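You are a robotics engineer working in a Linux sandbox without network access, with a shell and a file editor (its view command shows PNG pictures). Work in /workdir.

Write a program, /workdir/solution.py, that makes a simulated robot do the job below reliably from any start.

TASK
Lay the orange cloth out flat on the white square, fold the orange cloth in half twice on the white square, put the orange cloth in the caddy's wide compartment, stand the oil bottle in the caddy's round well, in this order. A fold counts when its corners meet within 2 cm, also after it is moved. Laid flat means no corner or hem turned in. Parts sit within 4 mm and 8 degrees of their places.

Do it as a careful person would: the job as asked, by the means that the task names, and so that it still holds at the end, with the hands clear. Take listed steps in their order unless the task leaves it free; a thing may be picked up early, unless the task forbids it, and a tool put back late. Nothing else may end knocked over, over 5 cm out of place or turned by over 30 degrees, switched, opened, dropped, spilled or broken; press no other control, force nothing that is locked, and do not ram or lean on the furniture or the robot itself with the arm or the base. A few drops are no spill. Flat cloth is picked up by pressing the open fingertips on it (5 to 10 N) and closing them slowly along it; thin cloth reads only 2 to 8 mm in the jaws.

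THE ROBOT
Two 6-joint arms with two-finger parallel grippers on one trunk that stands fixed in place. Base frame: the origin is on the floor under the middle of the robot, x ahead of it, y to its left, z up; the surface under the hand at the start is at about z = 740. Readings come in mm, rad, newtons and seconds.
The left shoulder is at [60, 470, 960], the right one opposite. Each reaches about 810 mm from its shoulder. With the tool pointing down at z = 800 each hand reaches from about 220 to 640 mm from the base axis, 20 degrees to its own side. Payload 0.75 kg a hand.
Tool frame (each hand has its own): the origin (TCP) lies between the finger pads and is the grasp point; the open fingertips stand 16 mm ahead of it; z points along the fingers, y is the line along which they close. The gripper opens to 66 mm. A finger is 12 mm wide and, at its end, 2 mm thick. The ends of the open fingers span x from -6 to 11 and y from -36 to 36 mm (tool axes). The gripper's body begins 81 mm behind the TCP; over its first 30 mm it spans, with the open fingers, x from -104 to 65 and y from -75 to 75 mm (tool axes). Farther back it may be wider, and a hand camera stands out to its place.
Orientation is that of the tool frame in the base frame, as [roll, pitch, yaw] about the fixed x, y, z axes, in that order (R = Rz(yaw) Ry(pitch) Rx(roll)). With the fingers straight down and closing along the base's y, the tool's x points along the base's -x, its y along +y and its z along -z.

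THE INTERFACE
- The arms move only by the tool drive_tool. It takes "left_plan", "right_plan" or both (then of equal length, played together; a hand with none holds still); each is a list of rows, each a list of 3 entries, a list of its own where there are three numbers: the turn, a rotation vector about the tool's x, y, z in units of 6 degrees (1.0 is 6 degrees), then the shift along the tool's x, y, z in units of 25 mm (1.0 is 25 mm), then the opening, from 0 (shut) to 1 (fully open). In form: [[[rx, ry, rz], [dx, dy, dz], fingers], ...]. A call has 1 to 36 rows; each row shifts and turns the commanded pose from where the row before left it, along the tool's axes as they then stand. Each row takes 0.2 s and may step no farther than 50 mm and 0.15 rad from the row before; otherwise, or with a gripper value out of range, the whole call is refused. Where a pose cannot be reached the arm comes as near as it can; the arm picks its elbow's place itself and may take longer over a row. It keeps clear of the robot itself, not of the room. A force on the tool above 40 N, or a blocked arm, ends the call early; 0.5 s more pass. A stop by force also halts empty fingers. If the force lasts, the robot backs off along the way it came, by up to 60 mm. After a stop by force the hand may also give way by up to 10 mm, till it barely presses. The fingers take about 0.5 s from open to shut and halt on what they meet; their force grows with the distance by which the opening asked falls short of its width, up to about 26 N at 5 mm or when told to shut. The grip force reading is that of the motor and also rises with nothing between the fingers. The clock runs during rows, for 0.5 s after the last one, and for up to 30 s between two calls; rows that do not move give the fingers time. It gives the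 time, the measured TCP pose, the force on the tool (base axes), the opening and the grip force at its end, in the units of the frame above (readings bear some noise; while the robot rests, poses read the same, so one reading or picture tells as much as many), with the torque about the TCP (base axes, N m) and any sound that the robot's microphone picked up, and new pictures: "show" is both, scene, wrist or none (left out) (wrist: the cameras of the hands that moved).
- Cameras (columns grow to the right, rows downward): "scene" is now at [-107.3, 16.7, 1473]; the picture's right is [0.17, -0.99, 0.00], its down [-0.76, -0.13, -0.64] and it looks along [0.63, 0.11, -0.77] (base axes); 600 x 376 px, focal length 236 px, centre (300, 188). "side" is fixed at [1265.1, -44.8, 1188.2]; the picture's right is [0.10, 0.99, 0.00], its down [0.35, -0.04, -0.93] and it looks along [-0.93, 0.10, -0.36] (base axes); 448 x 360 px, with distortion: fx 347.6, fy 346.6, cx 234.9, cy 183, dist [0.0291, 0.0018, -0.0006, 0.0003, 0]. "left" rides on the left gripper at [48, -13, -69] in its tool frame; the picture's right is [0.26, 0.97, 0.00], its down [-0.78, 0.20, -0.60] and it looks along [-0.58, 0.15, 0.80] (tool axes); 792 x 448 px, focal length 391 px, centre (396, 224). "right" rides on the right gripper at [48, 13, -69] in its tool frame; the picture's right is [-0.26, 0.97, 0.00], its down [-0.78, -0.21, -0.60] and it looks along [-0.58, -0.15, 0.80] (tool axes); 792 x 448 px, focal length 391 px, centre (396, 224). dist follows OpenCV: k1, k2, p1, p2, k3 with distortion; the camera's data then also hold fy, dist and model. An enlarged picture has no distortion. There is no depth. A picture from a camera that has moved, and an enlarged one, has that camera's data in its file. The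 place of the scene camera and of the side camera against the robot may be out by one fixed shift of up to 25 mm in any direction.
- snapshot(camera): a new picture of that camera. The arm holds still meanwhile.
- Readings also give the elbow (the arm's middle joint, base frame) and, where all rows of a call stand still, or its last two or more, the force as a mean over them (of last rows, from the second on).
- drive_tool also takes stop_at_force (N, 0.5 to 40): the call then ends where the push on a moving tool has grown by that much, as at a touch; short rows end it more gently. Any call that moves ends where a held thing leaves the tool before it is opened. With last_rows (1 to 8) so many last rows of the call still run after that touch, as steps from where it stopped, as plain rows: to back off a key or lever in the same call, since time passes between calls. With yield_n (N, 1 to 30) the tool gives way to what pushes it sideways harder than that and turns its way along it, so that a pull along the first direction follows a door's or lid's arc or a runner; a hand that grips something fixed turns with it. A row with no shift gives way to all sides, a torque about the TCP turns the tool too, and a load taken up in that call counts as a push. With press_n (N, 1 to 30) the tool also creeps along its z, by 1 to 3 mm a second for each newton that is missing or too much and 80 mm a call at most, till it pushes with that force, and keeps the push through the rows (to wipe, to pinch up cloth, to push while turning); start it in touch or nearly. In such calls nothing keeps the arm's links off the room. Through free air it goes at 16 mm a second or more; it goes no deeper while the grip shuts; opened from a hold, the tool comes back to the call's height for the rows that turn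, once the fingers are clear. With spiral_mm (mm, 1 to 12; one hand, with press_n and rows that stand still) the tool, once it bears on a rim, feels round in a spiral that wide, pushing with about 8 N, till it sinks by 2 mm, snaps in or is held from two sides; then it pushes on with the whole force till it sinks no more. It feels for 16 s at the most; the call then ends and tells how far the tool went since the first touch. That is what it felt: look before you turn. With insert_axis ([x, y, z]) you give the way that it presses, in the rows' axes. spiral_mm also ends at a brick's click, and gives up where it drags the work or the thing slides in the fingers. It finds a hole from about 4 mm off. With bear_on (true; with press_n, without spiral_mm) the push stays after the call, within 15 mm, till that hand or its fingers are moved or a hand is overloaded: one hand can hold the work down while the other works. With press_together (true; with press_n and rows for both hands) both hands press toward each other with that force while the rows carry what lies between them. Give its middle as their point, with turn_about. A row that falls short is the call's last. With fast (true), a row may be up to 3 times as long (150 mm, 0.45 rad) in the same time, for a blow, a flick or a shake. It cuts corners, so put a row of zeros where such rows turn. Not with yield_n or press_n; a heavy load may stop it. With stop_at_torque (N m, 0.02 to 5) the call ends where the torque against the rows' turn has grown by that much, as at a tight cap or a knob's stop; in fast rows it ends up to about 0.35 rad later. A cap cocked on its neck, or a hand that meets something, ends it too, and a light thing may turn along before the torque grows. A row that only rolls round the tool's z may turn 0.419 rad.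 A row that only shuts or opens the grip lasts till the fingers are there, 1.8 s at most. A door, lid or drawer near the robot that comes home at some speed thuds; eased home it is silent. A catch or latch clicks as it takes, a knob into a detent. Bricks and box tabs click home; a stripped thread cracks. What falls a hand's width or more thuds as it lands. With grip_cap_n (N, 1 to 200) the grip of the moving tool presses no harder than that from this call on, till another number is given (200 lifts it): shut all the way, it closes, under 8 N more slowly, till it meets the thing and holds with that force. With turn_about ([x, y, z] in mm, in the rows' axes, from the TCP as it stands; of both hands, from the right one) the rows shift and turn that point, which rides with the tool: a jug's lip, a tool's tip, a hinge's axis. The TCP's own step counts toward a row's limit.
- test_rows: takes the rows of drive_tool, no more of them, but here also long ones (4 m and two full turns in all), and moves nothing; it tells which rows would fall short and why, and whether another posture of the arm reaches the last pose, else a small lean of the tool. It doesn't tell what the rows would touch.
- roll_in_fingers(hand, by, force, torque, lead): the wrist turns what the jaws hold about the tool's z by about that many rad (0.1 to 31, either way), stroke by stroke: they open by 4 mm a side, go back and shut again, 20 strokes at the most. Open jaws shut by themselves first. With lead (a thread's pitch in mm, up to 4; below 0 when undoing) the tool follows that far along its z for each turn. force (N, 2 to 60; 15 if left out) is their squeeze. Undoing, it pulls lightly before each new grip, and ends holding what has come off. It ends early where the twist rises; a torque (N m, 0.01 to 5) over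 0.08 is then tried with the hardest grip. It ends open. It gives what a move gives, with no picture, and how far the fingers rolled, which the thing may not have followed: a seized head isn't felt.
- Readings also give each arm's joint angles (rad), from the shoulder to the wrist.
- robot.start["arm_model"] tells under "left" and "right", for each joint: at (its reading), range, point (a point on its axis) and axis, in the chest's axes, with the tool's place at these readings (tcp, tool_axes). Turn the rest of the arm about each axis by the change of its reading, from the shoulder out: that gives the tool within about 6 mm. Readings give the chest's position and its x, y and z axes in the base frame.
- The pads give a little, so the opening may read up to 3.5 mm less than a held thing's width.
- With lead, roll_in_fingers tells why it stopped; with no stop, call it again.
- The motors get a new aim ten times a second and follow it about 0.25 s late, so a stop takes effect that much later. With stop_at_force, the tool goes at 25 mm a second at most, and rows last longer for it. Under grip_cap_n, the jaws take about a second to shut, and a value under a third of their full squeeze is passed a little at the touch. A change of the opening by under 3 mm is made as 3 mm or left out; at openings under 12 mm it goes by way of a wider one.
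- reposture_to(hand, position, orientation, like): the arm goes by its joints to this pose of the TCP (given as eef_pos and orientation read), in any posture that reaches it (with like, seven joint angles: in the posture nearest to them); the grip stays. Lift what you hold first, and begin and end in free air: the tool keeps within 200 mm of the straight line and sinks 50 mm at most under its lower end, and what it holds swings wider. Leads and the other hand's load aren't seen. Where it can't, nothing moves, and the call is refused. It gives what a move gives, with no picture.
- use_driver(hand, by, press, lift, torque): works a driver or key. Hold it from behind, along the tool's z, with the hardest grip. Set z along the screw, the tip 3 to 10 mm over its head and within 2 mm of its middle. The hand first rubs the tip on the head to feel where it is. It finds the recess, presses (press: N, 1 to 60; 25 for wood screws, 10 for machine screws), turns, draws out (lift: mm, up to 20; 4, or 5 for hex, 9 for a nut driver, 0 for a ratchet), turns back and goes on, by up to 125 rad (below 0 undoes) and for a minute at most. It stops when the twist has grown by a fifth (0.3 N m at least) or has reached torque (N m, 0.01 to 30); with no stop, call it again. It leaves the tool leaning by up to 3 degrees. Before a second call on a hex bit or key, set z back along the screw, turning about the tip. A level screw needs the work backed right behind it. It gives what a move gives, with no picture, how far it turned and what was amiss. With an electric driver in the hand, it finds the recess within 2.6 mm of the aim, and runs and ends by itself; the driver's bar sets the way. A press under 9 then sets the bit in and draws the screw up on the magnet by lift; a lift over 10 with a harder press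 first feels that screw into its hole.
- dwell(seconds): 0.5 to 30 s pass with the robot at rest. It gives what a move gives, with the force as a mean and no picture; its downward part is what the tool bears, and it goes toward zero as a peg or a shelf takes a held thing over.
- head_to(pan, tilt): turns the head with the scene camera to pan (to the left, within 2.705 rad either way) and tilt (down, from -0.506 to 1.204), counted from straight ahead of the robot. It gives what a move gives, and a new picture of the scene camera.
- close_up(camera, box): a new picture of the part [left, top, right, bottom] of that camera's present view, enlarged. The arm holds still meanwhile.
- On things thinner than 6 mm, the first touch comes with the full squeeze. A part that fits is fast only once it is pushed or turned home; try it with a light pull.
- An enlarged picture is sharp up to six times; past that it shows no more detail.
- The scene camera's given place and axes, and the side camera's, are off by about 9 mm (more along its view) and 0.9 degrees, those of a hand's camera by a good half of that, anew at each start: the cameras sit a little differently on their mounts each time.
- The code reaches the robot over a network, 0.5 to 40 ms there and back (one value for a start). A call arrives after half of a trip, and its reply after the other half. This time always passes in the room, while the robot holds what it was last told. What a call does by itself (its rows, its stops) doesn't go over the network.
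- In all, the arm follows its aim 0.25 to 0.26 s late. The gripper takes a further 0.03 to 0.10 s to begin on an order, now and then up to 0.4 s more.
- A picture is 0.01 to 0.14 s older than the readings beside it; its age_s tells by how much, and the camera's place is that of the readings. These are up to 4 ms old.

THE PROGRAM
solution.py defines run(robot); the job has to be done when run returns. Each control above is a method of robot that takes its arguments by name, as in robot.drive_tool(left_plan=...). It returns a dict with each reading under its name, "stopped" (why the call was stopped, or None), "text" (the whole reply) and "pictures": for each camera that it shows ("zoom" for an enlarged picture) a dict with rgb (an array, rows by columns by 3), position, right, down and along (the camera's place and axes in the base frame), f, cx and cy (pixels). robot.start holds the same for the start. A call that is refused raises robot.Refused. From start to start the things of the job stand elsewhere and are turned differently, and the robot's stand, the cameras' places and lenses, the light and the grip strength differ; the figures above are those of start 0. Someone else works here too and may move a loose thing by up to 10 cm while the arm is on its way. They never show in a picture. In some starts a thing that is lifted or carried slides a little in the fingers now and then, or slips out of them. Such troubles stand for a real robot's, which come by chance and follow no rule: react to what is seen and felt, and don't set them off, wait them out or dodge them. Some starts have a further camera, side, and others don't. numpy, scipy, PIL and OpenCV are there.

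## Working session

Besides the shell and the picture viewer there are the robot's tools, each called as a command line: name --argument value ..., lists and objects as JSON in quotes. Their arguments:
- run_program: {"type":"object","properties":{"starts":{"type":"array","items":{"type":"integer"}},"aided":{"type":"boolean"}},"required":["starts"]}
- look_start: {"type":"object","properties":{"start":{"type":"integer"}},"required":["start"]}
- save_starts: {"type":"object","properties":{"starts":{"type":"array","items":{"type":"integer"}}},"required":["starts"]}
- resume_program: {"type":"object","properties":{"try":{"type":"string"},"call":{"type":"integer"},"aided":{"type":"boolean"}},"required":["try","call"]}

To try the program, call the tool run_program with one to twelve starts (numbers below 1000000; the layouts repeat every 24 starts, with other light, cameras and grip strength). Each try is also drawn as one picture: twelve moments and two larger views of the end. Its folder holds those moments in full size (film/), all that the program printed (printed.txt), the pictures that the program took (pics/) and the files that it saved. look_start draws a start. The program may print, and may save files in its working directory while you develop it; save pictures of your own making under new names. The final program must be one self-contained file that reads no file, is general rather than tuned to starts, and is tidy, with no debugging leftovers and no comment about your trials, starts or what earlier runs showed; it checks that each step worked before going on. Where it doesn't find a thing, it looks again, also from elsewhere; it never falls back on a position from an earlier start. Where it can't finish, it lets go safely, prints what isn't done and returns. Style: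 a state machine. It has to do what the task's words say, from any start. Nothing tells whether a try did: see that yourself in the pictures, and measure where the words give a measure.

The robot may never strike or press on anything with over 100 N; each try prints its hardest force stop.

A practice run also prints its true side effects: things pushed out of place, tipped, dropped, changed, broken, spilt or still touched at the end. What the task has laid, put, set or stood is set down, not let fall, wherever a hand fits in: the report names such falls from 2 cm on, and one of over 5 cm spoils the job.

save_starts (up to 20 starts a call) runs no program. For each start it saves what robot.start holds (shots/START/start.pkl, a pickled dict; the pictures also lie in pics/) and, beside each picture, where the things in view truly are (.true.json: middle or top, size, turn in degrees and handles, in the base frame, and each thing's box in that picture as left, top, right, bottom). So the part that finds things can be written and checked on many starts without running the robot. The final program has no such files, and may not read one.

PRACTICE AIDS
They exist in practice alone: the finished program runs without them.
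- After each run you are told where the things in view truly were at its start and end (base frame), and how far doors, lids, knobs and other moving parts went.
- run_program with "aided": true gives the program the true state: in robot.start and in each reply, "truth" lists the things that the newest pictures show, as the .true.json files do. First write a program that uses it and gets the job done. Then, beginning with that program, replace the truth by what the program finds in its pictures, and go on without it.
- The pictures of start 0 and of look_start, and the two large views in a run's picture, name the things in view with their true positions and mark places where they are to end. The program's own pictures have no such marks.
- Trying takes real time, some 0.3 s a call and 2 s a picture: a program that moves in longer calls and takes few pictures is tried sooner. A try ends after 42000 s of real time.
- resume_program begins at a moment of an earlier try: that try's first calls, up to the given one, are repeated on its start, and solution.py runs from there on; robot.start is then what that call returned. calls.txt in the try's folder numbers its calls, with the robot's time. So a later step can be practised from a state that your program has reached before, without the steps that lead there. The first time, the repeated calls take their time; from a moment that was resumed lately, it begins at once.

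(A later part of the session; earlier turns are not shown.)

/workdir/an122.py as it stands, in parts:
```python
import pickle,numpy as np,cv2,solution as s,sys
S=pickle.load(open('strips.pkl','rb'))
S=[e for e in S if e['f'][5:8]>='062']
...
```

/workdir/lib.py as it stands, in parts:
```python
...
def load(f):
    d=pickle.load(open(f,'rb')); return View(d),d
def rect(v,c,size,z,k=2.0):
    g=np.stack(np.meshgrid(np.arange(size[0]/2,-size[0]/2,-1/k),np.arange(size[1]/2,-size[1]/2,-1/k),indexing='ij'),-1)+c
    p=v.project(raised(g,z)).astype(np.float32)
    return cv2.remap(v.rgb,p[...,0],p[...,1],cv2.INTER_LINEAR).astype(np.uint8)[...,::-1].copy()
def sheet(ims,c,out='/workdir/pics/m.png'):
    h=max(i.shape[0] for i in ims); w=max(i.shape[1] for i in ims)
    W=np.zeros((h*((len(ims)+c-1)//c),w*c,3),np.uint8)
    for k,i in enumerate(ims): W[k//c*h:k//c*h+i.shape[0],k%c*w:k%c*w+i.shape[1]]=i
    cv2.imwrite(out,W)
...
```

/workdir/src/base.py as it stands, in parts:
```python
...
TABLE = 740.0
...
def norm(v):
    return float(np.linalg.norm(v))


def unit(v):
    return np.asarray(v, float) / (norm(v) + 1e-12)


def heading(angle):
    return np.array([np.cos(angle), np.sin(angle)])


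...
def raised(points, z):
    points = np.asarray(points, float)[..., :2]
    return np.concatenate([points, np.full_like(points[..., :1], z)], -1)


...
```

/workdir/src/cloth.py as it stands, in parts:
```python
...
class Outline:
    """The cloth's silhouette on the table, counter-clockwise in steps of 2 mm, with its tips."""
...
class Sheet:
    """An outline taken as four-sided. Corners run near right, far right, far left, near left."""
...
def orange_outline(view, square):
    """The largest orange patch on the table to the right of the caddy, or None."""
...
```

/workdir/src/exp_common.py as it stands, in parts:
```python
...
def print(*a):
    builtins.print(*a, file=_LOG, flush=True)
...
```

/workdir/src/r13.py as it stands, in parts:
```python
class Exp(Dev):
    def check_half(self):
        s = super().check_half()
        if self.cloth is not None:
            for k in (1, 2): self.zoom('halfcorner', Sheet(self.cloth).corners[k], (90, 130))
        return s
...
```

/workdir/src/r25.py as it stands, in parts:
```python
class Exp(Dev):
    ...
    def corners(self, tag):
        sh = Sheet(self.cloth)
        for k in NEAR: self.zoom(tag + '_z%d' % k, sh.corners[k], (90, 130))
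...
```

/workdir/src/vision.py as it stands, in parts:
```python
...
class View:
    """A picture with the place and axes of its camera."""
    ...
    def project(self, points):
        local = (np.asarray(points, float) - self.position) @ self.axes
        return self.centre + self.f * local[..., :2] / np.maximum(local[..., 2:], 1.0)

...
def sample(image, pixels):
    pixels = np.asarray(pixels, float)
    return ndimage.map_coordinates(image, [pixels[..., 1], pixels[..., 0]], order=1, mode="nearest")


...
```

```bash
cd /workdir && cat src/vision.py | sed -n 1,60p; sed -n 145,234p src/vision.py; grep -n "fold_twice" -A22 runs/071_start178/printed.txt | cut -c1-250 | tail -32
```

```text
# ---------------------------------------------------------------- pictures

class View:
    """A picture with the place and axes of its camera."""

    def __init__(self, picture):
        self.rgb = np.asarray(picture["rgb"], np.float32)
        self.position = np.array(picture["position"], float)
        u, _, vt = np.linalg.svd(np.column_stack([picture[k] for k in ("right", "down", "along")]))
        self.axes = u @ vt
        self.f = float(picture["f"])
        self.centre = np.array([picture["cx"], picture["cy"]], float) - 0.5
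        self.size = np.array(self.rgb.shape[1::-1])

    def placed(self, position, axes):
        other = copy.copy(self)
        other.position, other.axes = position, axes
        return other

    def project(self, points):
        local = (np.asarray(points, float) - self.position) @ self.axes
        return self.centre + self.f * local[..., :2] / np.maximum(local[..., 2:], 1.0)

    def rays(self, pixels):
        flat = (np.asarray(pixels, float) - self.centre) / self.f
        return np.concatenate([flat, np.ones_like(flat[..., :1])], -1) @ self.axes.T

    def on_plane(self, pixels, z):
        rays = self.rays(pixels)
        return self.position[:2] + rays[..., :2] * (z - self.position[2]) / np.minimum(rays[..., 2:], -1e-3)

    def inside(self, pixels, margin=0):
        return np.all((pixels >= margin) & (pixels <= self.size - 1 - margin), -1)

    def clear_of_stand(self, pixels):
        return self.on_plane(pixels, STAND_TOP)[..., 0] > STAND_FRONT

    def region(self, corners):
        """The pixels that a flat convex outline covers."""
        corners = np.asarray(corners, float)
        rim = np.concatenate([np.linspace(a, b, 20) for a, b in zip(corners, np.roll(corners, -1, 0))])
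        rim = rim[(rim - self.position) @ self.axes[:, 2] > 20]
        mask = np.zeros(self.rgb.shape[:2], np.uint8)
        if len(rim) > 2:
            cv2.fillConvexPoly(mask, cv2.convexHull(np.round(self.project(rim)).astype(np.int32)), 1)
        return mask > 0


def sample(image, pixels):
    pixels = np.asarray(pixels, float)
    return ndimage.map_coordinates(image, [pixels[..., 1], pixels[..., 0]], order=1, mode="nearest")


def warmth(rgb):
    return (rgb[..., 0] - rgb[..., 2]) / (rgb[..., 0] + rgb[..., 2] + 6.0)


def square_rim(view, middle, slack=90.0, z=TABLE):
            return np.concatenate([np.sign(off) * scale * np.sqrt(np.log1p((off / scale) ** 2)), x / spread])
        x = optimize.least_squares(residuals, x, x_scale=spread, method="lm", max_nfev=25 * len(x), ftol=1e-4).x
    return x


class Eyes:
    """Takes pictures and gives them the true places of their cameras."""

    CAMERA_SPREAD = np.array([12.0, 12.0, 16.0, 0.015, 0.015, 0.015])
    ARM_SPREAD = np.array([0.02, 0.008, 0.008, 0.06, 0.03, 0.05, 5.0, 5.0, 5.0, 0.01, 0.01, 0.01])

    def __init__(self, robot, arms):
        self.robot, self.arms = robot, arms
        self.whole = None
        self.mount = {hand: np.zeros(6) for hand in HANDS}

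    def turn_head(self, pan, tilt):
        self.arms.last = self.robot.head_to(pan=pan, tilt=tilt)
        self.whole = View(self.arms.last["pictures"]["scene"])

    def close_up(self, camera, whole, points):
        """The part of a camera's view that takes in these points, enlarged."""
        pixels = whole.project(points)
        low = np.clip(np.floor(pixels.min(0)), 0, whole.size - 20)
        high = np.clip(np.ceil(pixels.max(0)), low + 20, whole.size)
        reply = self.robot.close_up(camera=camera, box=[int(v) for v in (*low, *high)])
        return View(reply["pictures"]["zoom"]).placed(whole.position, whole.axes)

    def scene(self, points):
        return self.close_up("scene", self.whole, points)

    def raw_wrist(self, hand):
        """The hand's picture of the last call, with the camera's place in the tool frame and the read pose."""
        view = View(self.arms.last["pictures"][hand])
        tip, axes = self.arms.reading(hand)
        local = view.placed(axes.T @ (view.position - tip), axes.T @ view.axes)
        return local, (tip, axes), joint_lines(hand, tip, axes)

    @staticmethod
    def mounted(local, mount):
        return local.placed(local.position + mount[:3], spin(mount[3:]) @ local.axes)

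    def true_wrist(self, shot, errors):
        local, pose, lines = shot
        local = self.mounted(local, errors[6:])
        tip, axes = displaced(lines, errors[:6], *pose)
        return local.placed(tip + axes @ local.position, axes @ local.axes)

    def wrist(self, hand):
        return self.true_wrist(self.raw_wrist(hand), np.concatenate([self.arms.offsets[hand], self.mount[hand]]))

    def calibrate(self, middle, scene, shots):
        """Fits the square's place, the joints' offsets and the cameras' mounts to the square's rim.

        Gives the square's middle, or None if the pictures don't agree.
        """
        fingers = {hand: finger_corners([shot[0] for shot in shots[hand]]) for hand in HANDS}
        spread = np.concatenate([[100.0, 100.0, 0.1], self.CAMERA_SPREAD, self.ARM_SPREAD, self.ARM_SPREAD])

        def unpack(x):
            errors = dict(zip(HANDS, (x[9:21], x[21:33])))
            views = [scene.placed(scene.position + x[3:6], spin(x[6:9]) @ scene.axes)]
            views += [self.true_wrist(shot, errors[hand]) for hand in HANDS for shot in shots[hand]]
            return middle + x[:2], x[2], errors, views

        def misfit(x):
            centre, yaw, errors, views = unpack(x)
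            parts = [rim_misfit(view, rim, centre, yaw) * (2.0 if view is views[0] else 0.4)
                     for view, rim in zip(views, rims)]
            for hand in HANDS:
                if fingers[hand] is not None:
                    seen = self.mounted(shots[hand][0][0], errors[hand][6:]).project(FINGER_CORNERS)
                    parts.append(np.repeat((seen - fingers[hand]).ravel() * 0.15, 16))
            return np.concatenate(parts)

        x = np.zeros(len(spread))
        for slack, scales in ((90.0, (20.0, 3.0)), (25.0, (3.0, 0.7))):
            centre, _, _, views = unpack(x)
            rims = [square_rim(view, centre, slack) for view in views]
            x = robust_fit(misfit, spread, x, scales)
        centre, yaw, errors, views = unpack(x)
        fits = [len(rim) > 40 and np.median(np.abs(rim_misfit(view, rim, centre, yaw))) < 2.0
                for view, rim in zip(views, rims)]
        good = [sum(fits[1:1 + len(shots["left"])]), sum(fits[1 + len(shots["left"]):])]
        if not fits[0] or min(good) < 3:
            return None
        self.whole = self.whole.placed(views[0].position, views[0].axes)
        for hand in HANDS:
            self.arms.offsets[hand], self.mount[hand] = errors[hand][:6], errors[hand][6:]
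        return centre
```

```bash
cd /workdir && cat lib.py; cat > an124.py <<'E'
# fans of the aided runs: strip kind, where the hand ended, and where the top layers came to lie
from lib import *
import re
out=[]
for r in sys.argv[1:]:
  for D in sorted(glob.glob(f'runs/{r}_start*/')):
    L=open(D+'log.txt').read().split('\n')
    looks=[(i,l.split()[2],int(l.split()[1])) for i,l in enumerate(L) if l.startswith('LOOK')]
    P=lambda lk:pickle.load(open(D+'v%02d_%s.pkl'%(lk[2],lk[1]),'rb'))
    T=lambda lk:np.array(P(lk)['truth']['own_corners'])+np.r_[P(lk)['dS'],0]
    for i,l in enumerate(L):
        if not l.startswith('## fold_once'): continue
        before=[k for k in looks if k[0]<i][-1]; after=[k for k in looks if k[0]>i][:4]
        if [k[1] for k in after]!=['hang','check_half','pat_corner','check_quarter']: continue
        C=T(before); rr=np.argsort(C[:,1])[:2]; ll=np.argsort(C[:,1])[2:]; rr=rr[np.argsort(C[rr,0])]; ll=ll[np.argsort(C[ll,0])]; Br,Tr,Tl,Bl=rr[0],rr[1],ll[1],ll[0]
        H,F,Q=(T(k) for k in after[1:]); sp=lambda C:max(norm(a-b) for a in C for b in C)
        fan=[x for x in L[after[1][0]:after[2][0]] if x.startswith('  fan')][-1]; end=np.array(re.search(r'\| l \[(.*?)\]',fan).group(1).split(),float)
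        d=P(after[1]); sh=Sheet(orange_outline(View(d),d['square'])); h=d['hands']['left'][0]
        long=norm(C[Br]-C[Bl])>303; f=lambda v:'%4d%4d'%tuple(v[:2])
        out.append(dict(n=r+'/'+D[14:-1],S=d['square'],long=long,H=H[[Br,Tr,Tl,Bl]],F=F[[Br,Tr,Tl,Bl]],Q=Q[[Br,Tr,Tl,Bl]],end=end,h=h,cs=sh.corners,mesh=Br%2))
        out[-1]['txt']='%-8s S%4d%4d %s m%d end-c0%s |Tl-Br%s Bl-Br%s Tr-Br%s |base moved%s | strip Bl-Tl%s| sp %2d'%(out[-1]['n'],*d['square'].round(-1),'L' if long else 's',Br%2,f(end-raised(sh.corners[0],0)),f(Q[Tl]-Q[Br]),f(Q[Bl]-Q[Br]),f(Q[Tr]-Q[Br]),f(F[Br]-H[Br]),f(H[Bl]-H[Tl]),sp(Q))
out.sort(key=lambda o:(o['long'],o['n'][:3],o['S'][0])); print('\n'.join(o['txt'] for o in out)); pickle.dump(out,open('fans2.pkl','wb'))
E
python3 an124.py 064 065 066 067 071
```

```text
import pickle,glob,sys
exec(open('/workdir/src/base.py').read()+open('/workdir/src/vision.py').read()+open('/workdir/src/cloth.py').read()+open('/workdir/src/things.py').read())
np.set_printoptions(precision=1,suppress=True,linewidth=200)
def load(f):
    d=pickle.load(open(f,'rb')); return View(d),d
def rect(v,c,size,z,k=2.0):
    g=np.stack(np.meshgrid(np.arange(size[0]/2,-size[0]/2,-1/k),np.arange(size[1]/2,-size[1]/2,-1/k),indexing='ij'),-1)+c
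    p=v.project(raised(g,z)).astype(np.float32)
    return cv2.remap(v.rgb,p[...,0],p[...,1],cv2.INTER_LINEAR).astype(np.uint8)[...,::-1].copy()
def sheet(ims,c,out='/workdir/pics/m.png'):
    h=max(i.shape[0] for i in ims); w=max(i.shape[1] for i in ims)
    W=np.zeros((h*((len(ims)+c-1)//c),w*c,3),np.uint8)
    for k,i in enumerate(ims): W[k//c*h:k//c*h+i.shape[0],k%c*w:k%c*w+i.shape[1]]=i
    cv2.imwrite(out,W)
def tru(d,name):
    return next((t for t in d['truth'] or [] if name in t['name']),None)
064/80   S 400  10 s m1 end-c0  21   3 |Tl-Br   2  10 Bl-Br   4   3 Tr-Br   0  -6 |base moved  -1  -1 | strip Bl-Tl   0   9| sp 17
064/76   S 450  10 s m0 end-c0   3   4 |Tl-Br  -4 -15 Bl-Br  -2  -6 Tr-Br   2   2 |base moved  -1   0 | strip Bl-Tl  -8  -1| sp 18
064/72   S 460  60 s m1 end-c0  10   3 |Tl-Br  -2  -1 Bl-Br   2  -1 Tr-Br   0   0 |base moved  -1   0 | strip Bl-Tl  12  13| sp  7
064/77   S 490 110 s m0 end-c0   9   5 |Tl-Br  -3  -8 Bl-Br   0   2 Tr-Br   1   2 |base moved   2   0 | strip Bl-Tl  -6   2| sp 11
064/75   S 500   0 s m1 end-c0   3   2 |Tl-Br   2  -2 Bl-Br   6  -5 Tr-Br   1  -5 |base moved  -1  -1 | strip Bl-Tl  -1   6| sp 11
064/78   S 500  10 s m1 end-c0   6   4 |Tl-Br   0  10 Bl-Br   1   1 Tr-Br  -3  -7 |base moved  -3  -1 | strip Bl-Tl   5   4| sp 17
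064/82   S 600  10 s m0 end-c0   4  19 |Tl-Br  -1 -12 Bl-Br   0   8 Tr-Br   7   2 |base moved  -2   1 | strip Bl-Tl  -2  -4| sp 20
065/69   S 400  10 s m1 end-c0   5   0 |Tl-Br  -3  -5 Bl-Br  -5  -6 Tr-Br   1  -5 |base moved   1  -2 | strip Bl-Tl  15  14| sp 22
065/63   S 410  10 s m0 end-c0   7   0 |Tl-Br  -1 -10 Bl-Br   2  -2 Tr-Br   2   1 |base moved  -1   0 | strip Bl-Tl  -3   0| sp 11
065/63   S 410  10 s m0 end-c0   7  -1 |Tl-Br  -2 -12 Bl-Br   3  -4 Tr-Br   3  -2 |base moved  -2   0 | strip Bl-Tl -12   1| sp 13
065/62   S 500  10 s m0 end-c0   5   0 |Tl-Br -11 -10 Bl-Br  -4  -3 Tr-Br   3   1 |base moved   3   1 | strip Bl-Tl  -1   2| sp 19
065/62   S 500  10 s m0 end-c0  11   6 |Tl-Br  -2  -5 Bl-Br   1  -1 Tr-Br   0  -3 |base moved  -1  -1 | strip Bl-Tl  -8   3| sp  7
065/70   S 500  10 s m0 end-c0   7   3 |Tl-Br  -1  -3 Bl-Br   4   3 Tr-Br   3   2 |base moved  -1   0 | strip Bl-Tl  -4   2| sp 12
065/70   S 500  10 s m1 end-c0   2  -1 |Tl-Br   3  -2 Bl-Br   4  -5 Tr-Br   7  -1 |base moved   1  -5 | strip Bl-Tl  -1   4| sp 10
065/65   S 500  20 s m0 end-c0   5  -5 |Tl-Br   2 -10 Bl-Br   7   3 Tr-Br   3   4 |base moved  -1   0 | strip Bl-Tl  -2  -6| sp 17
065/64   S 550  60 s m1 end-c0   8  -4 |Tl-Br -10 -12 Bl-Br  -6  -9 Tr-Br   2   2 |base moved   0   0 | strip Bl-Tl   0  -3| sp 18
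065/64   S 550  60 s m0 end-c0   7  -7 |Tl-Br   1 -13 Bl-Br   6   6 Tr-Br   9   6 |base moved  -1   0 | strip Bl-Tl  -8  -5| sp 21
065/66   S 600  10 s m1 end-c0   3  16 |Tl-Br   5 -18 Bl-Br  13 -16 Tr-Br  16 -16 |base moved  -2   0 | strip Bl-Tl  -2   4| sp 26
065/60   S 600  10 s m0 end-c0   5  18 |Tl-Br  -8  -8 Bl-Br  -4  24 Tr-Br   1   8 |base moved  -1  -1 | strip Bl-Tl  -9 -13| sp 32
066/93   S 400  10 s m0 end-c0  16   0 |Tl-Br   1  -3 Bl-Br   4   4 Tr-Br  -1  -3 |base moved   1  -1 | strip Bl-Tl  -2   4| sp 13
066/87   S 410  10 s m0 end-c0   4   2 |Tl-Br  -3 -11 Bl-Br  -3  -4 Tr-Br   0   0 |base moved  -1   0 | strip Bl-Tl  -5   2| sp 15
066/94   S 500  10 s m0 end-c0  13   1 |Tl-Br   0  -4 Bl-Br   0   1 Tr-Br   0  -3 |base moved   0   1 | strip Bl-Tl  -8   4| sp 12
066/86   S 500  10 s m1 end-c0  24 -11 |Tl-Br   9   4 Bl-Br   8  -5 Tr-Br -15 -11 |base moved  -9  -5 | strip Bl-Tl  -4  16| sp 28
066/89   S 500  20 s m1 end-c0   4   4 |Tl-Br  -6  -3 Bl-Br  -2  -6 Tr-Br   3  -1 |base moved   0   0 | strip Bl-Tl  -3   4| sp  9
066/92   S 550  50 s m0 end-c0   8  -3 |Tl-Br   6 -10 Bl-Br   9   7 Tr-Br   9   3 |base moved   0  -1 | strip Bl-Tl  -9  -9| sp 17
066/95   S 590  20 s m0 end-c0  -1  10 |Tl-Br  -6  -8 Bl-Br   2   7 Tr-Br   8   8 |base moved   0   1 | strip Bl-Tl  -1  -7| sp 22
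066/90   S 600  10 s m0 end-c0   2  21 |Tl-Br   0  -1 Bl-Br  -4  22 Tr-Br   8   4 |base moved   0   0 | strip Bl-Tl -18  -9| sp 23
066/84   S 600  10 s m0 end-c0   3  17 |Tl-Br  -5  -4 Bl-Br   1   6 Tr-Br  -1   0 |base moved  -1   0 | strip Bl-Tl  -1   3| sp 17
066/84   S 600  10 s m0 end-c0  12  15 |Tl-Br   9  -1 Bl-Br  11  27 Tr-Br  10  -2 |base moved  -3  -1 | strip Bl-Tl  -4  -3| sp 29
067/162  S 600  10 s m0 end-c0   0   3 |Tl-Br  -6 -23 Bl-Br   0  -4 Tr-Br   7   3 |base moved  -2   0 | strip Bl-Tl   0   1| sp 29
067/108  S 600  10 s m0 end-c0  -3   0 |Tl-Br  -9 -27 Bl-Br  -2 -15 Tr-Br   1   3 |base moved   0   0 | strip Bl-Tl  -4  -2| sp 32
067/154  S 600  10 s m1 end-c0   1   0 |Tl-Br -10 -22 Bl-Br  -5 -19 Tr-Br   0  -5 |base moved  -1  -2 | strip Bl-Tl  -5   5| sp 24
067/106  S 600  10 s m0 end-c0   4   9 |Tl-Br  -3 -21 Bl-Br   3 -10 Tr-Br   6  -2 |base moved  -2  -1 | strip Bl-Tl  -4   0| sp 21
071/210  S 600  10 s m0 end-c0   3   8 |Tl-Br   2  -8 Bl-Br   9   0 Tr-Br   7  -1 |base moved   0   0 | strip Bl-Tl  -5   0| sp 10
071/204  S 600  10 s m1 end-c0   3  10 |Tl-Br  -3   2 Bl-Br   0   2 Tr-Br   2  -3 |base moved   1  -1 | strip Bl-Tl  -5   4| sp 11
071/180  S 600  10 s m1 end-c0   7  15 |Tl-Br -19   2 Bl-Br  -3  11 Tr-Br   0  -2 |base moved  -3  -2 | strip Bl-Tl   0   3| sp 19
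071/178  S 600  10 s m0 end-c0   3   6 |Tl-Br  -2 -18 Bl-Br   4  -8 Tr-Br   5  -2 |base moved  -2  -1 | strip Bl-Tl  -5   0| sp 18
071/202  S 600  10 s m1 end-c0   6   3 |Tl-Br  -6 -10 Bl-Br  -1 -10 Tr-Br  -2  -6 |base moved   0  -2 | strip Bl-Tl  -5   8| sp 18
064/80   S 400  10 L m1 end-c0   7   2 |Tl-Br -11 -14 Bl-Br  -5 -12 Tr-Br   1  -3 |base moved   1  -1 | strip Bl-Tl  -2   7| sp 18
064/79   S 440  60 L m1 end-c0   4   2 |Tl-Br -11   8 Bl-Br   2  -7 Tr-Br   1  -5 |base moved  -2  -2 | strip Bl-Tl   3   5| sp 19
064/73   S 490  10 L m0 end-c0   9  -2 |Tl-Br  -4 -18 Bl-Br   0 -11 Tr-Br  -1   2 |base moved  -3  -2 | strip Bl-Tl  -4   0| sp 20
064/83   S 500 -90 L m0 end-c0  10  21 |Tl-Br -18 -16 Bl-Br -11  -7 Tr-Br   1  -1 |base moved   1   0 | strip Bl-Tl  -3   3| sp 24
064/74   S 550  60 L m0 end-c0   7   1 |Tl-Br  -3 -12 Bl-Br   0  -5 Tr-Br   1  -1 |base moved  -2  -2 | strip Bl-Tl  -3   0| sp 13
064/81   S 550  60 L m0 end-c0   7   1 |Tl-Br  -3 -13 Bl-Br  -1 -10 Tr-Br   0   1 |base moved  -3  -1 | strip Bl-Tl  -5   2| sp 14
064/82   S 600  10 L m0 end-c0   6  22 |Tl-Br  -7  -8 Bl-Br  -2  12 Tr-Br   2  -1 |base moved  -1   0 | strip Bl-Tl  -6  -3| sp 21
065/67   S 500   0 L m0 end-c0  13   7 |Tl-Br   1  -1 Bl-Br   4   5 Tr-Br  -1  -1 |base moved  -2  -1 | strip Bl-Tl  -1   4| sp 11
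065/67   S 500   0 L m0 end-c0  15   9 |Tl-Br  -2  -4 Bl-Br   3  -1 Tr-Br  -2  -2 |base moved  -2  -1 | strip Bl-Tl  -3   4| sp  6
065/65   S 500  20 L m1 end-c0   9   8 |Tl-Br -10  16 Bl-Br   4   3 Tr-Br  -3  -2 |base moved  -1  -1 | strip Bl-Tl   5   7| sp 20
065/61   S 550  10 L m1 end-c0   9  13 |Tl-Br  -4  13 Bl-Br   7   0 Tr-Br   0  -3 |base moved  -1   0 | strip Bl-Tl   6  16| sp 18
065/61   S 550  10 L m1 end-c0   3   1 |Tl-Br -12   4 Bl-Br   2  -8 Tr-Br  -2  -3 |base moved   0   0 | strip Bl-Tl   2   7| sp 19
065/68   S 550  50 L m1 end-c0  21   1 |Tl-Br  19   6 Bl-Br  25  10 Tr-Br   7   5 |base moved  -1   0 | strip Bl-Tl  -2   2| sp 27
065/68   S 550  50 L m0 end-c0  12   6 |Tl-Br  -1  -3 Bl-Br   1   3 Tr-Br   1  -1 |base moved   0   0 | strip Bl-Tl  -6   5| sp 12
065/71   S 590  20 L m1 end-c0   2  13 |Tl-Br  -2   5 Bl-Br   3   4 Tr-Br  -1  -1 |base moved  -1  -2 | strip Bl-Tl  -3   3| sp  7
066/87   S 410  10 L m0 end-c0   6  12 |Tl-Br  -4  -5 Bl-Br   0   3 Tr-Br   2  -2 |base moved  -1   0 | strip Bl-Tl  -7   2| sp  9
066/94   S 500  10 L m0 end-c0  21   8 |Tl-Br   9  -3 Bl-Br  10   4 Tr-Br   3  -3 |base moved  -1   0 | strip Bl-Tl  -3   3| sp 12
066/91   S 500  10 L m0 end-c0  17   7 |Tl-Br  -3  -2 Bl-Br   3   3 Tr-Br  -1   3 |base moved  -1   0 | strip Bl-Tl  -1   3| sp 12
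066/86   S 500  10 L m1 end-c0  10   6 |Tl-Br   6   8 Bl-Br   8   4 Tr-Br   1  -6 |base moved  -1  -3 | strip Bl-Tl  -2   6| sp 14
066/88   S 550  60 L m0 end-c0  16   7 |Tl-Br   1  -3 Bl-Br   5   5 Tr-Br  -1  -2 |base moved   0   0 | strip Bl-Tl  -4   0| sp  9
066/85   S 550  10 L m0 end-c0   8  13 |Tl-Br  -5  -8 Bl-Br   3   7 Tr-Br   2   4 |base moved  -2  -1 | strip Bl-Tl  -1  -2| sp 19
066/95   S 590  20 L m0 end-c0   4  17 |Tl-Br  -1  -3 Bl-Br   4  15 Tr-Br   5  -1 |base moved  -7  -3 | strip Bl-Tl  -1  -1| sp 20
066/90   S 600  10 L m0 end-c0   6  20 |Tl-Br  -6  -1 Bl-Br  -2  22 Tr-Br   1   3 |base moved  -1  -1 | strip Bl-Tl  -1   2| sp 23
067/143  S 590  20 L m0 end-c0  13   9 |Tl-Br   0  -5 Bl-Br   5  19 Tr-Br   4   3 |base moved  -8  -3 | strip Bl-Tl  -5 -10| sp 24
067/167  S 590  20 L m0 end-c0   7   9 |Tl-Br  -5  -6 Bl-Br   1  10 Tr-Br   1   2 |base moved  -2  -2 | strip Bl-Tl  -3  -4| sp 18
067/114  S 590  10 L m1 end-c0   7   5 |Tl-Br  -8 -18 Bl-Br  -2 -17 Tr-Br   1  -4 |base moved  -1   0 | strip Bl-Tl   2   8| sp 19
067/132  S 600  10 L m0 end-c0  10  15 |Tl-Br  -6 -19 Bl-Br   0   4 Tr-Br   5  -1 |base moved  -3  -1 | strip Bl-Tl  -1  -1| sp 23
067/138  S 600  10 L m1 end-c0  17  -2 |Tl-Br   0 -19 Bl-Br   2 -22 Tr-Br   2  -5 |base moved  -2  -1 | strip Bl-Tl  -3   5| sp 23
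067/156  S 600  10 L m1 end-c0   3  10 |Tl-Br -28  -7 Bl-Br -13 -22 Tr-Br   0  -2 |base moved  -2  -2 | strip Bl-Tl   5  11| sp 28
071/107  S 500 -90 L m1 end-c0  17   7 |Tl-Br  29  -3 Bl-Br  22   8 Tr-Br  32   2 |base moved  -7  -2 | strip Bl-Tl -10  -4| sp 32
071/131  S 500 -90 L m1 end-c0  17  24 |Tl-Br -15  18 Bl-Br   4   6 Tr-Br   0  -1 |base moved  -2  -1 | strip Bl-Tl  15  23| sp 24
071/109  S 550  10 L m0 end-c0   8  10 |Tl-Br   0  -3 Bl-Br  -1  23 Tr-Br   1  -1 |base moved  -2   0 | strip Bl-Tl  -8   3| sp 26
071/133  S 550  10 L m0 end-c0  19  12 |Tl-Br   7  -5 Bl-Br  14  10 Tr-Br   4  -3 |base moved  -3   0 | strip Bl-Tl  -4   0| sp 17
071/215  S 590  20 L m0 end-c0   7   9 |Tl-Br  -1  -1 Bl-Br   6  11 Tr-Br   1  -1 |base moved  -2  -2 | strip Bl-Tl   1   2| sp 15
071/186  S 600  10 L m1 end-c0  19   2 |Tl-Br  14   4 Bl-Br  18   4 Tr-Br  -1   0 |base moved  -4  -1 | strip Bl-Tl  -3   5| sp 20
```

```bash
cd /workdir && cat > an125.py <<'E'
# the crest's distance from the strip's near edge, on all saved strips
from lib import *
import json
SQ={}
for ks,S in (((0,7),(450,60)),((1,3,6,14,17,19,22),(500,10)),((2,9,16,20),(550,60)),((4,),(450,10)),((5,),(500,110)),((8,15,21),(400,10)),((10,12,18,23),(600,10)),((11,),(500,-90)),((13,),(550,10))):
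    for k in ks: SQ[k]=np.array(S,float)
def pic(f):
    c=json.load(open(f[:-3]+'json')); c['rgb']=cv2.imread(f)[...,::-1]; return View(c)
items=[]
for f in sorted(glob.glob('runs/0[67]*_start*/v*check_half.pkl')):
    v,d=load(f); t=d['truth']
    if not t: continue
    C=np.array(t['own_corners']); r=C[np.argsort(C[:,1])[:2]]; r=r[np.argsort(r[:,2])]
    items.append((f[5:8]+'/'+f.split('start')[1][:-15],v,d['square'],r[1]-r[0]))
for D in sorted(glob.glob('runs/07[23]_start*/')):
    s=int(D.split('start')[1][:-1]); fs=sorted(glob.glob(D+'pics/*_zoom.png')); ns=[int(f[-12:-9]) for f in fs]; cs=[json.load(open(f[:-3]+'json')) for f in fs]
    fine=[f for f,n,c in zip(fs,ns,cs) if n-1 in ns and c['position'][2]>1200 and n+1 not in ns]
    for f,n,c in zip(fs,ns,cs):
        if c['position'][2]<920 and c['along'][2]<-.5 and glob.glob(D+'pics/%03d_right.png'%(n-1)):
            b=[x for x in fine if int(x[-12:-9])<n][-3]; items.append((D[5:8]+'/%d/%s'%(s,b[-12:-9]),pic(b),SQ[s%24],None))
items=[(n,v,S,R,orange_outline(v,S)) for n,v,S,R in items]
pickle.dump([(n,dict(rgb=v.rgb.astype(np.uint8),position=v.position,right=v.axes[:,0],down=v.axes[:,1],along=v.axes[:,2],f=v.f,cx=v.centre[0]+.5,cy=v.centre[1]+.5),R,o.points) for n,v,S,R,o in items],open('strips.pkl','wb'))
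print(len(items))
E
python3 an125.py; cat > an126.py <<'E'
from lib import *
rows=[]
for n,p,R,pts in pickle.load(open('strips.pkl','rb')):
    v=View(p); o=Outline(pts); sh=Sheet(o)
    along=unit(sh.corners[3]-sh.corners[0]); along=heading(sh.yaw+np.pi/2); ahead=heading(sh.yaw)
    run,deep=(o.points-sh.corners[0])@along,(o.points-sh.corners[0])@ahead
    edge=o.points[(run>30)&(run<130)&(deep<50)]
    P=edge[:,None]+np.arange(0,40.)[:,None]*ahead
    px=v.project(raised(P,TABLE+1.5)); rgb=np.stack([sample(c,px) for c in cv2.split(v.rgb)],-1)
    lum=np.log(rgb.sum(-1)+30); lum-=np.median(lum[:,28:])
    prof=np.median(lum,0); crest=np.median(3+np.argmax(ndimage.gaussian_filter(lum,1.0)[:,3:],1))
    dark=-prof[3:13].mean()
    rows.append((dark,crest,n,R,prof,v,sh))
rows.sort(key=lambda r:-r[0])
for r in rows[:32]: print('%-14s dark %.3f crest %4.1f'%(r[2],r[0],r[1]),r[3] if r[3] is None else r[3].round(),(100*r[4][2:32:2]).round().astype(int))
print('...',[ (r[2],round(r[0],2),r[1],r[3].round()) for r in rows[32:] if r[3] is not None and abs(r[3][0])>17])
ims=[]
for r in rows[:30]:
    im=rect(r[5],r[6].corners[0]+[80,110],(210,275),744,1.25); cv2.putText(im,r[2]+' %.2f %d'%(r[0],r[1]),(4,16),0,.5,(255,0,0),2); ims.append(im)
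sheet(ims,6)
E
python3 an126.py
```

```text
168
062/78/v40     dark 0.582 crest 28.0 [15.  9. 10.] [-86 -92 -68 -49 -37 -27 -19 -11  -5  -2   0   3   4   4   3]
061/71/v58     dark 0.516 crest 33.0 [18. 17.  7.] [-83 -78 -64 -47 -32 -20 -15  -9  -5  -5  -4  -4  -2   0   0]
062/82/v24     dark 0.513 crest 17.0 [-7. 17.  0.] [ -77 -100 -101  -46    1    9   12   15   15   14   11    7    4    3    3]
061/70/v48     dark 0.484 crest 32.0 [-9. 11.  5.] [-69 -61 -52 -45 -40 -35 -30 -27 -23 -14 -10  -5  -2   1   0]
061/62/v67     dark 0.448 crest 18.0 [-48.  30.   0.] [-73 -68 -51 -40 -31 -19  16  21  20  16  12   5   2   0   0]
063/80/v21     dark 0.434 crest 20.0 [31. -7.  9.] [-70 -63 -49 -40 -30 -22  -7   6  14  18  16  10   5   3   0]
073/237/211    dark 0.393 crest 23.0 None [-61 -57 -42 -36 -29 -22 -13   0   6  15  17  16  13   8   3]
065/68/v18     dark 0.382 crest 17.0 [8. 6. 1.] [-69 -84 -67 -24   5   9  12  13  12  12  10   8   5   2   1]
062/80/v23     dark 0.360 crest 18.0 [ 6. 18. 17.] [-55 -64 -50 -41 -19  10  15  19  17  16  12   9   6   4   2]
071/107/v13    dark 0.342 crest 22.0 [33.  4.  0.] [-71 -50 -38 -30 -24 -18 -10  -2   8  16  21  16   9   3   1]
062/81/v12     dark 0.330 crest 17.0 [38. 12.  1.] [-68 -78 -69  -6   0   6  10  11  11  11   8   6   5   4   2]
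061/68/v34     dark 0.310 crest 11.0 [-10.  11.  23.] [-170 -167    9   10   11   10   10    9    7    5    4    2    1    1    1]
065/68/v40     dark 0.266 crest 14.0 [-3.  7. 16.] [-164 -128    2    2    3    3    4    3    3    3    1    1    0    0    0]
067/108/v14    dark 0.254 crest 16.0 [-6.  9. 17.] [-190  -84    3    6   10   11   13   13   13   12    9    6    3    2    1]
073/236/110    dark 0.221 crest 10.0 None [-176  -98    9    9   10    9    9    7    5    4    3    2    2    1    0]
065/71/v15     dark 0.220 crest 25.0 [ 0. -3.  2.] [-35 -32 -25 -20 -16 -11  -9  -5   1   6  12  16  14  11   6]
067/106/v16    dark 0.159 crest 14.0 [3. 2. 9.] [-194  -52    5    7    9   10   10    9    8    6    4    3    2    1    1]
068/108/v03    dark 0.156 crest 16.0 [-6. 10. 17.] [-203  -70    2    7   10   12   13   15   14   13    9    6    4    2    1]
065/65/v47     dark 0.118 crest 20.0 [ 7. 14. 10.] [-76 -25  -7  -3   0   5  10  16  21  23  17   9   3   0   0]
063/74/v18     dark 0.110 crest 13.0 [11.  9.  8.] [-60 -66 -32  16  22  25  24  21  16  12   7   4   2   1   1]
066/85/v32     dark 0.057 crest 30.0 [-1.  8.  3.] [ -8 -10  -7  -4  -3  -3  -3  -1  -1  -2  -1   0   0   0   1]
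066/86/v39     dark 0.054 crest 21.0 [-15.  -9.   8.] [-14 -11  -7  -4  -1   0   4   7  12  17  18  11   5   1   0]
066/84/v31     dark 0.044 crest 11.0 [11.  3.  0.] [-67 -74  13  18  23  23  21  18  14  10   7   5   4   2   0]
062/73/v23     dark 0.030 crest 21.0 [3. 4. 4.] [ -9 -15  -7   0   6   8  10  12  14  16  18  16  11   5   2]
062/75/v16     dark 0.025 crest 22.0 [ 4. -4.  2.] [-42  -8  -4   0   1   3   4   5   7   7   8   7   6   3   1]
061/66/v42     dark 0.022 crest 20.0 [5. 4. 1.] [-39 -12  -6   1   3   5   6   9  10  10   9   7   5   3   2]
066/94/v41     dark 0.020 crest 24.0 [0. 2. 8.] [ 4 -5 -3 -1 -1  1  1  0  0  1  1  1  1  1  0]
061/67/v12     dark 0.013 crest  9.0 [8. 4. 6.] [-60 -58  13  22  24  19  13   8   4   1   1   0   0   1   0]
072/223/108    dark 0.012 crest 21.0 None [-2 -4  0  0 -1  1  2  4  4  3  4  4  2  2  1]
066/90/v24     dark 0.010 crest 21.0 [2. 2. 9.] [-8 -6 -2  0  1  5  5  4  3  3  5  6  6  4  3]
065/64/v45     dark 0.006 crest  8.0 [8. 8. 8.] [-46 -63  20  22  19  14   9   4   2   0   0   0   0  -1  -1]
073/235/098    dark 0.003 crest 24.5 None [-7 -4  0  0  1  1  1  1 -1 -2 -2 -3 -3 -2 -1]
... [('063/78/v12', np.float32(-0.09), np.float64(12.5), array([-18.,  15.,   0.])), ('062/83/v15', np.float32(-0.13), np.float64(8.0), array([ 48., -39.,   3.])), ('060/51/v28', np.float32(-0.14), np.float64(10.0), array([-18.,  -1.,   9.]))]
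```

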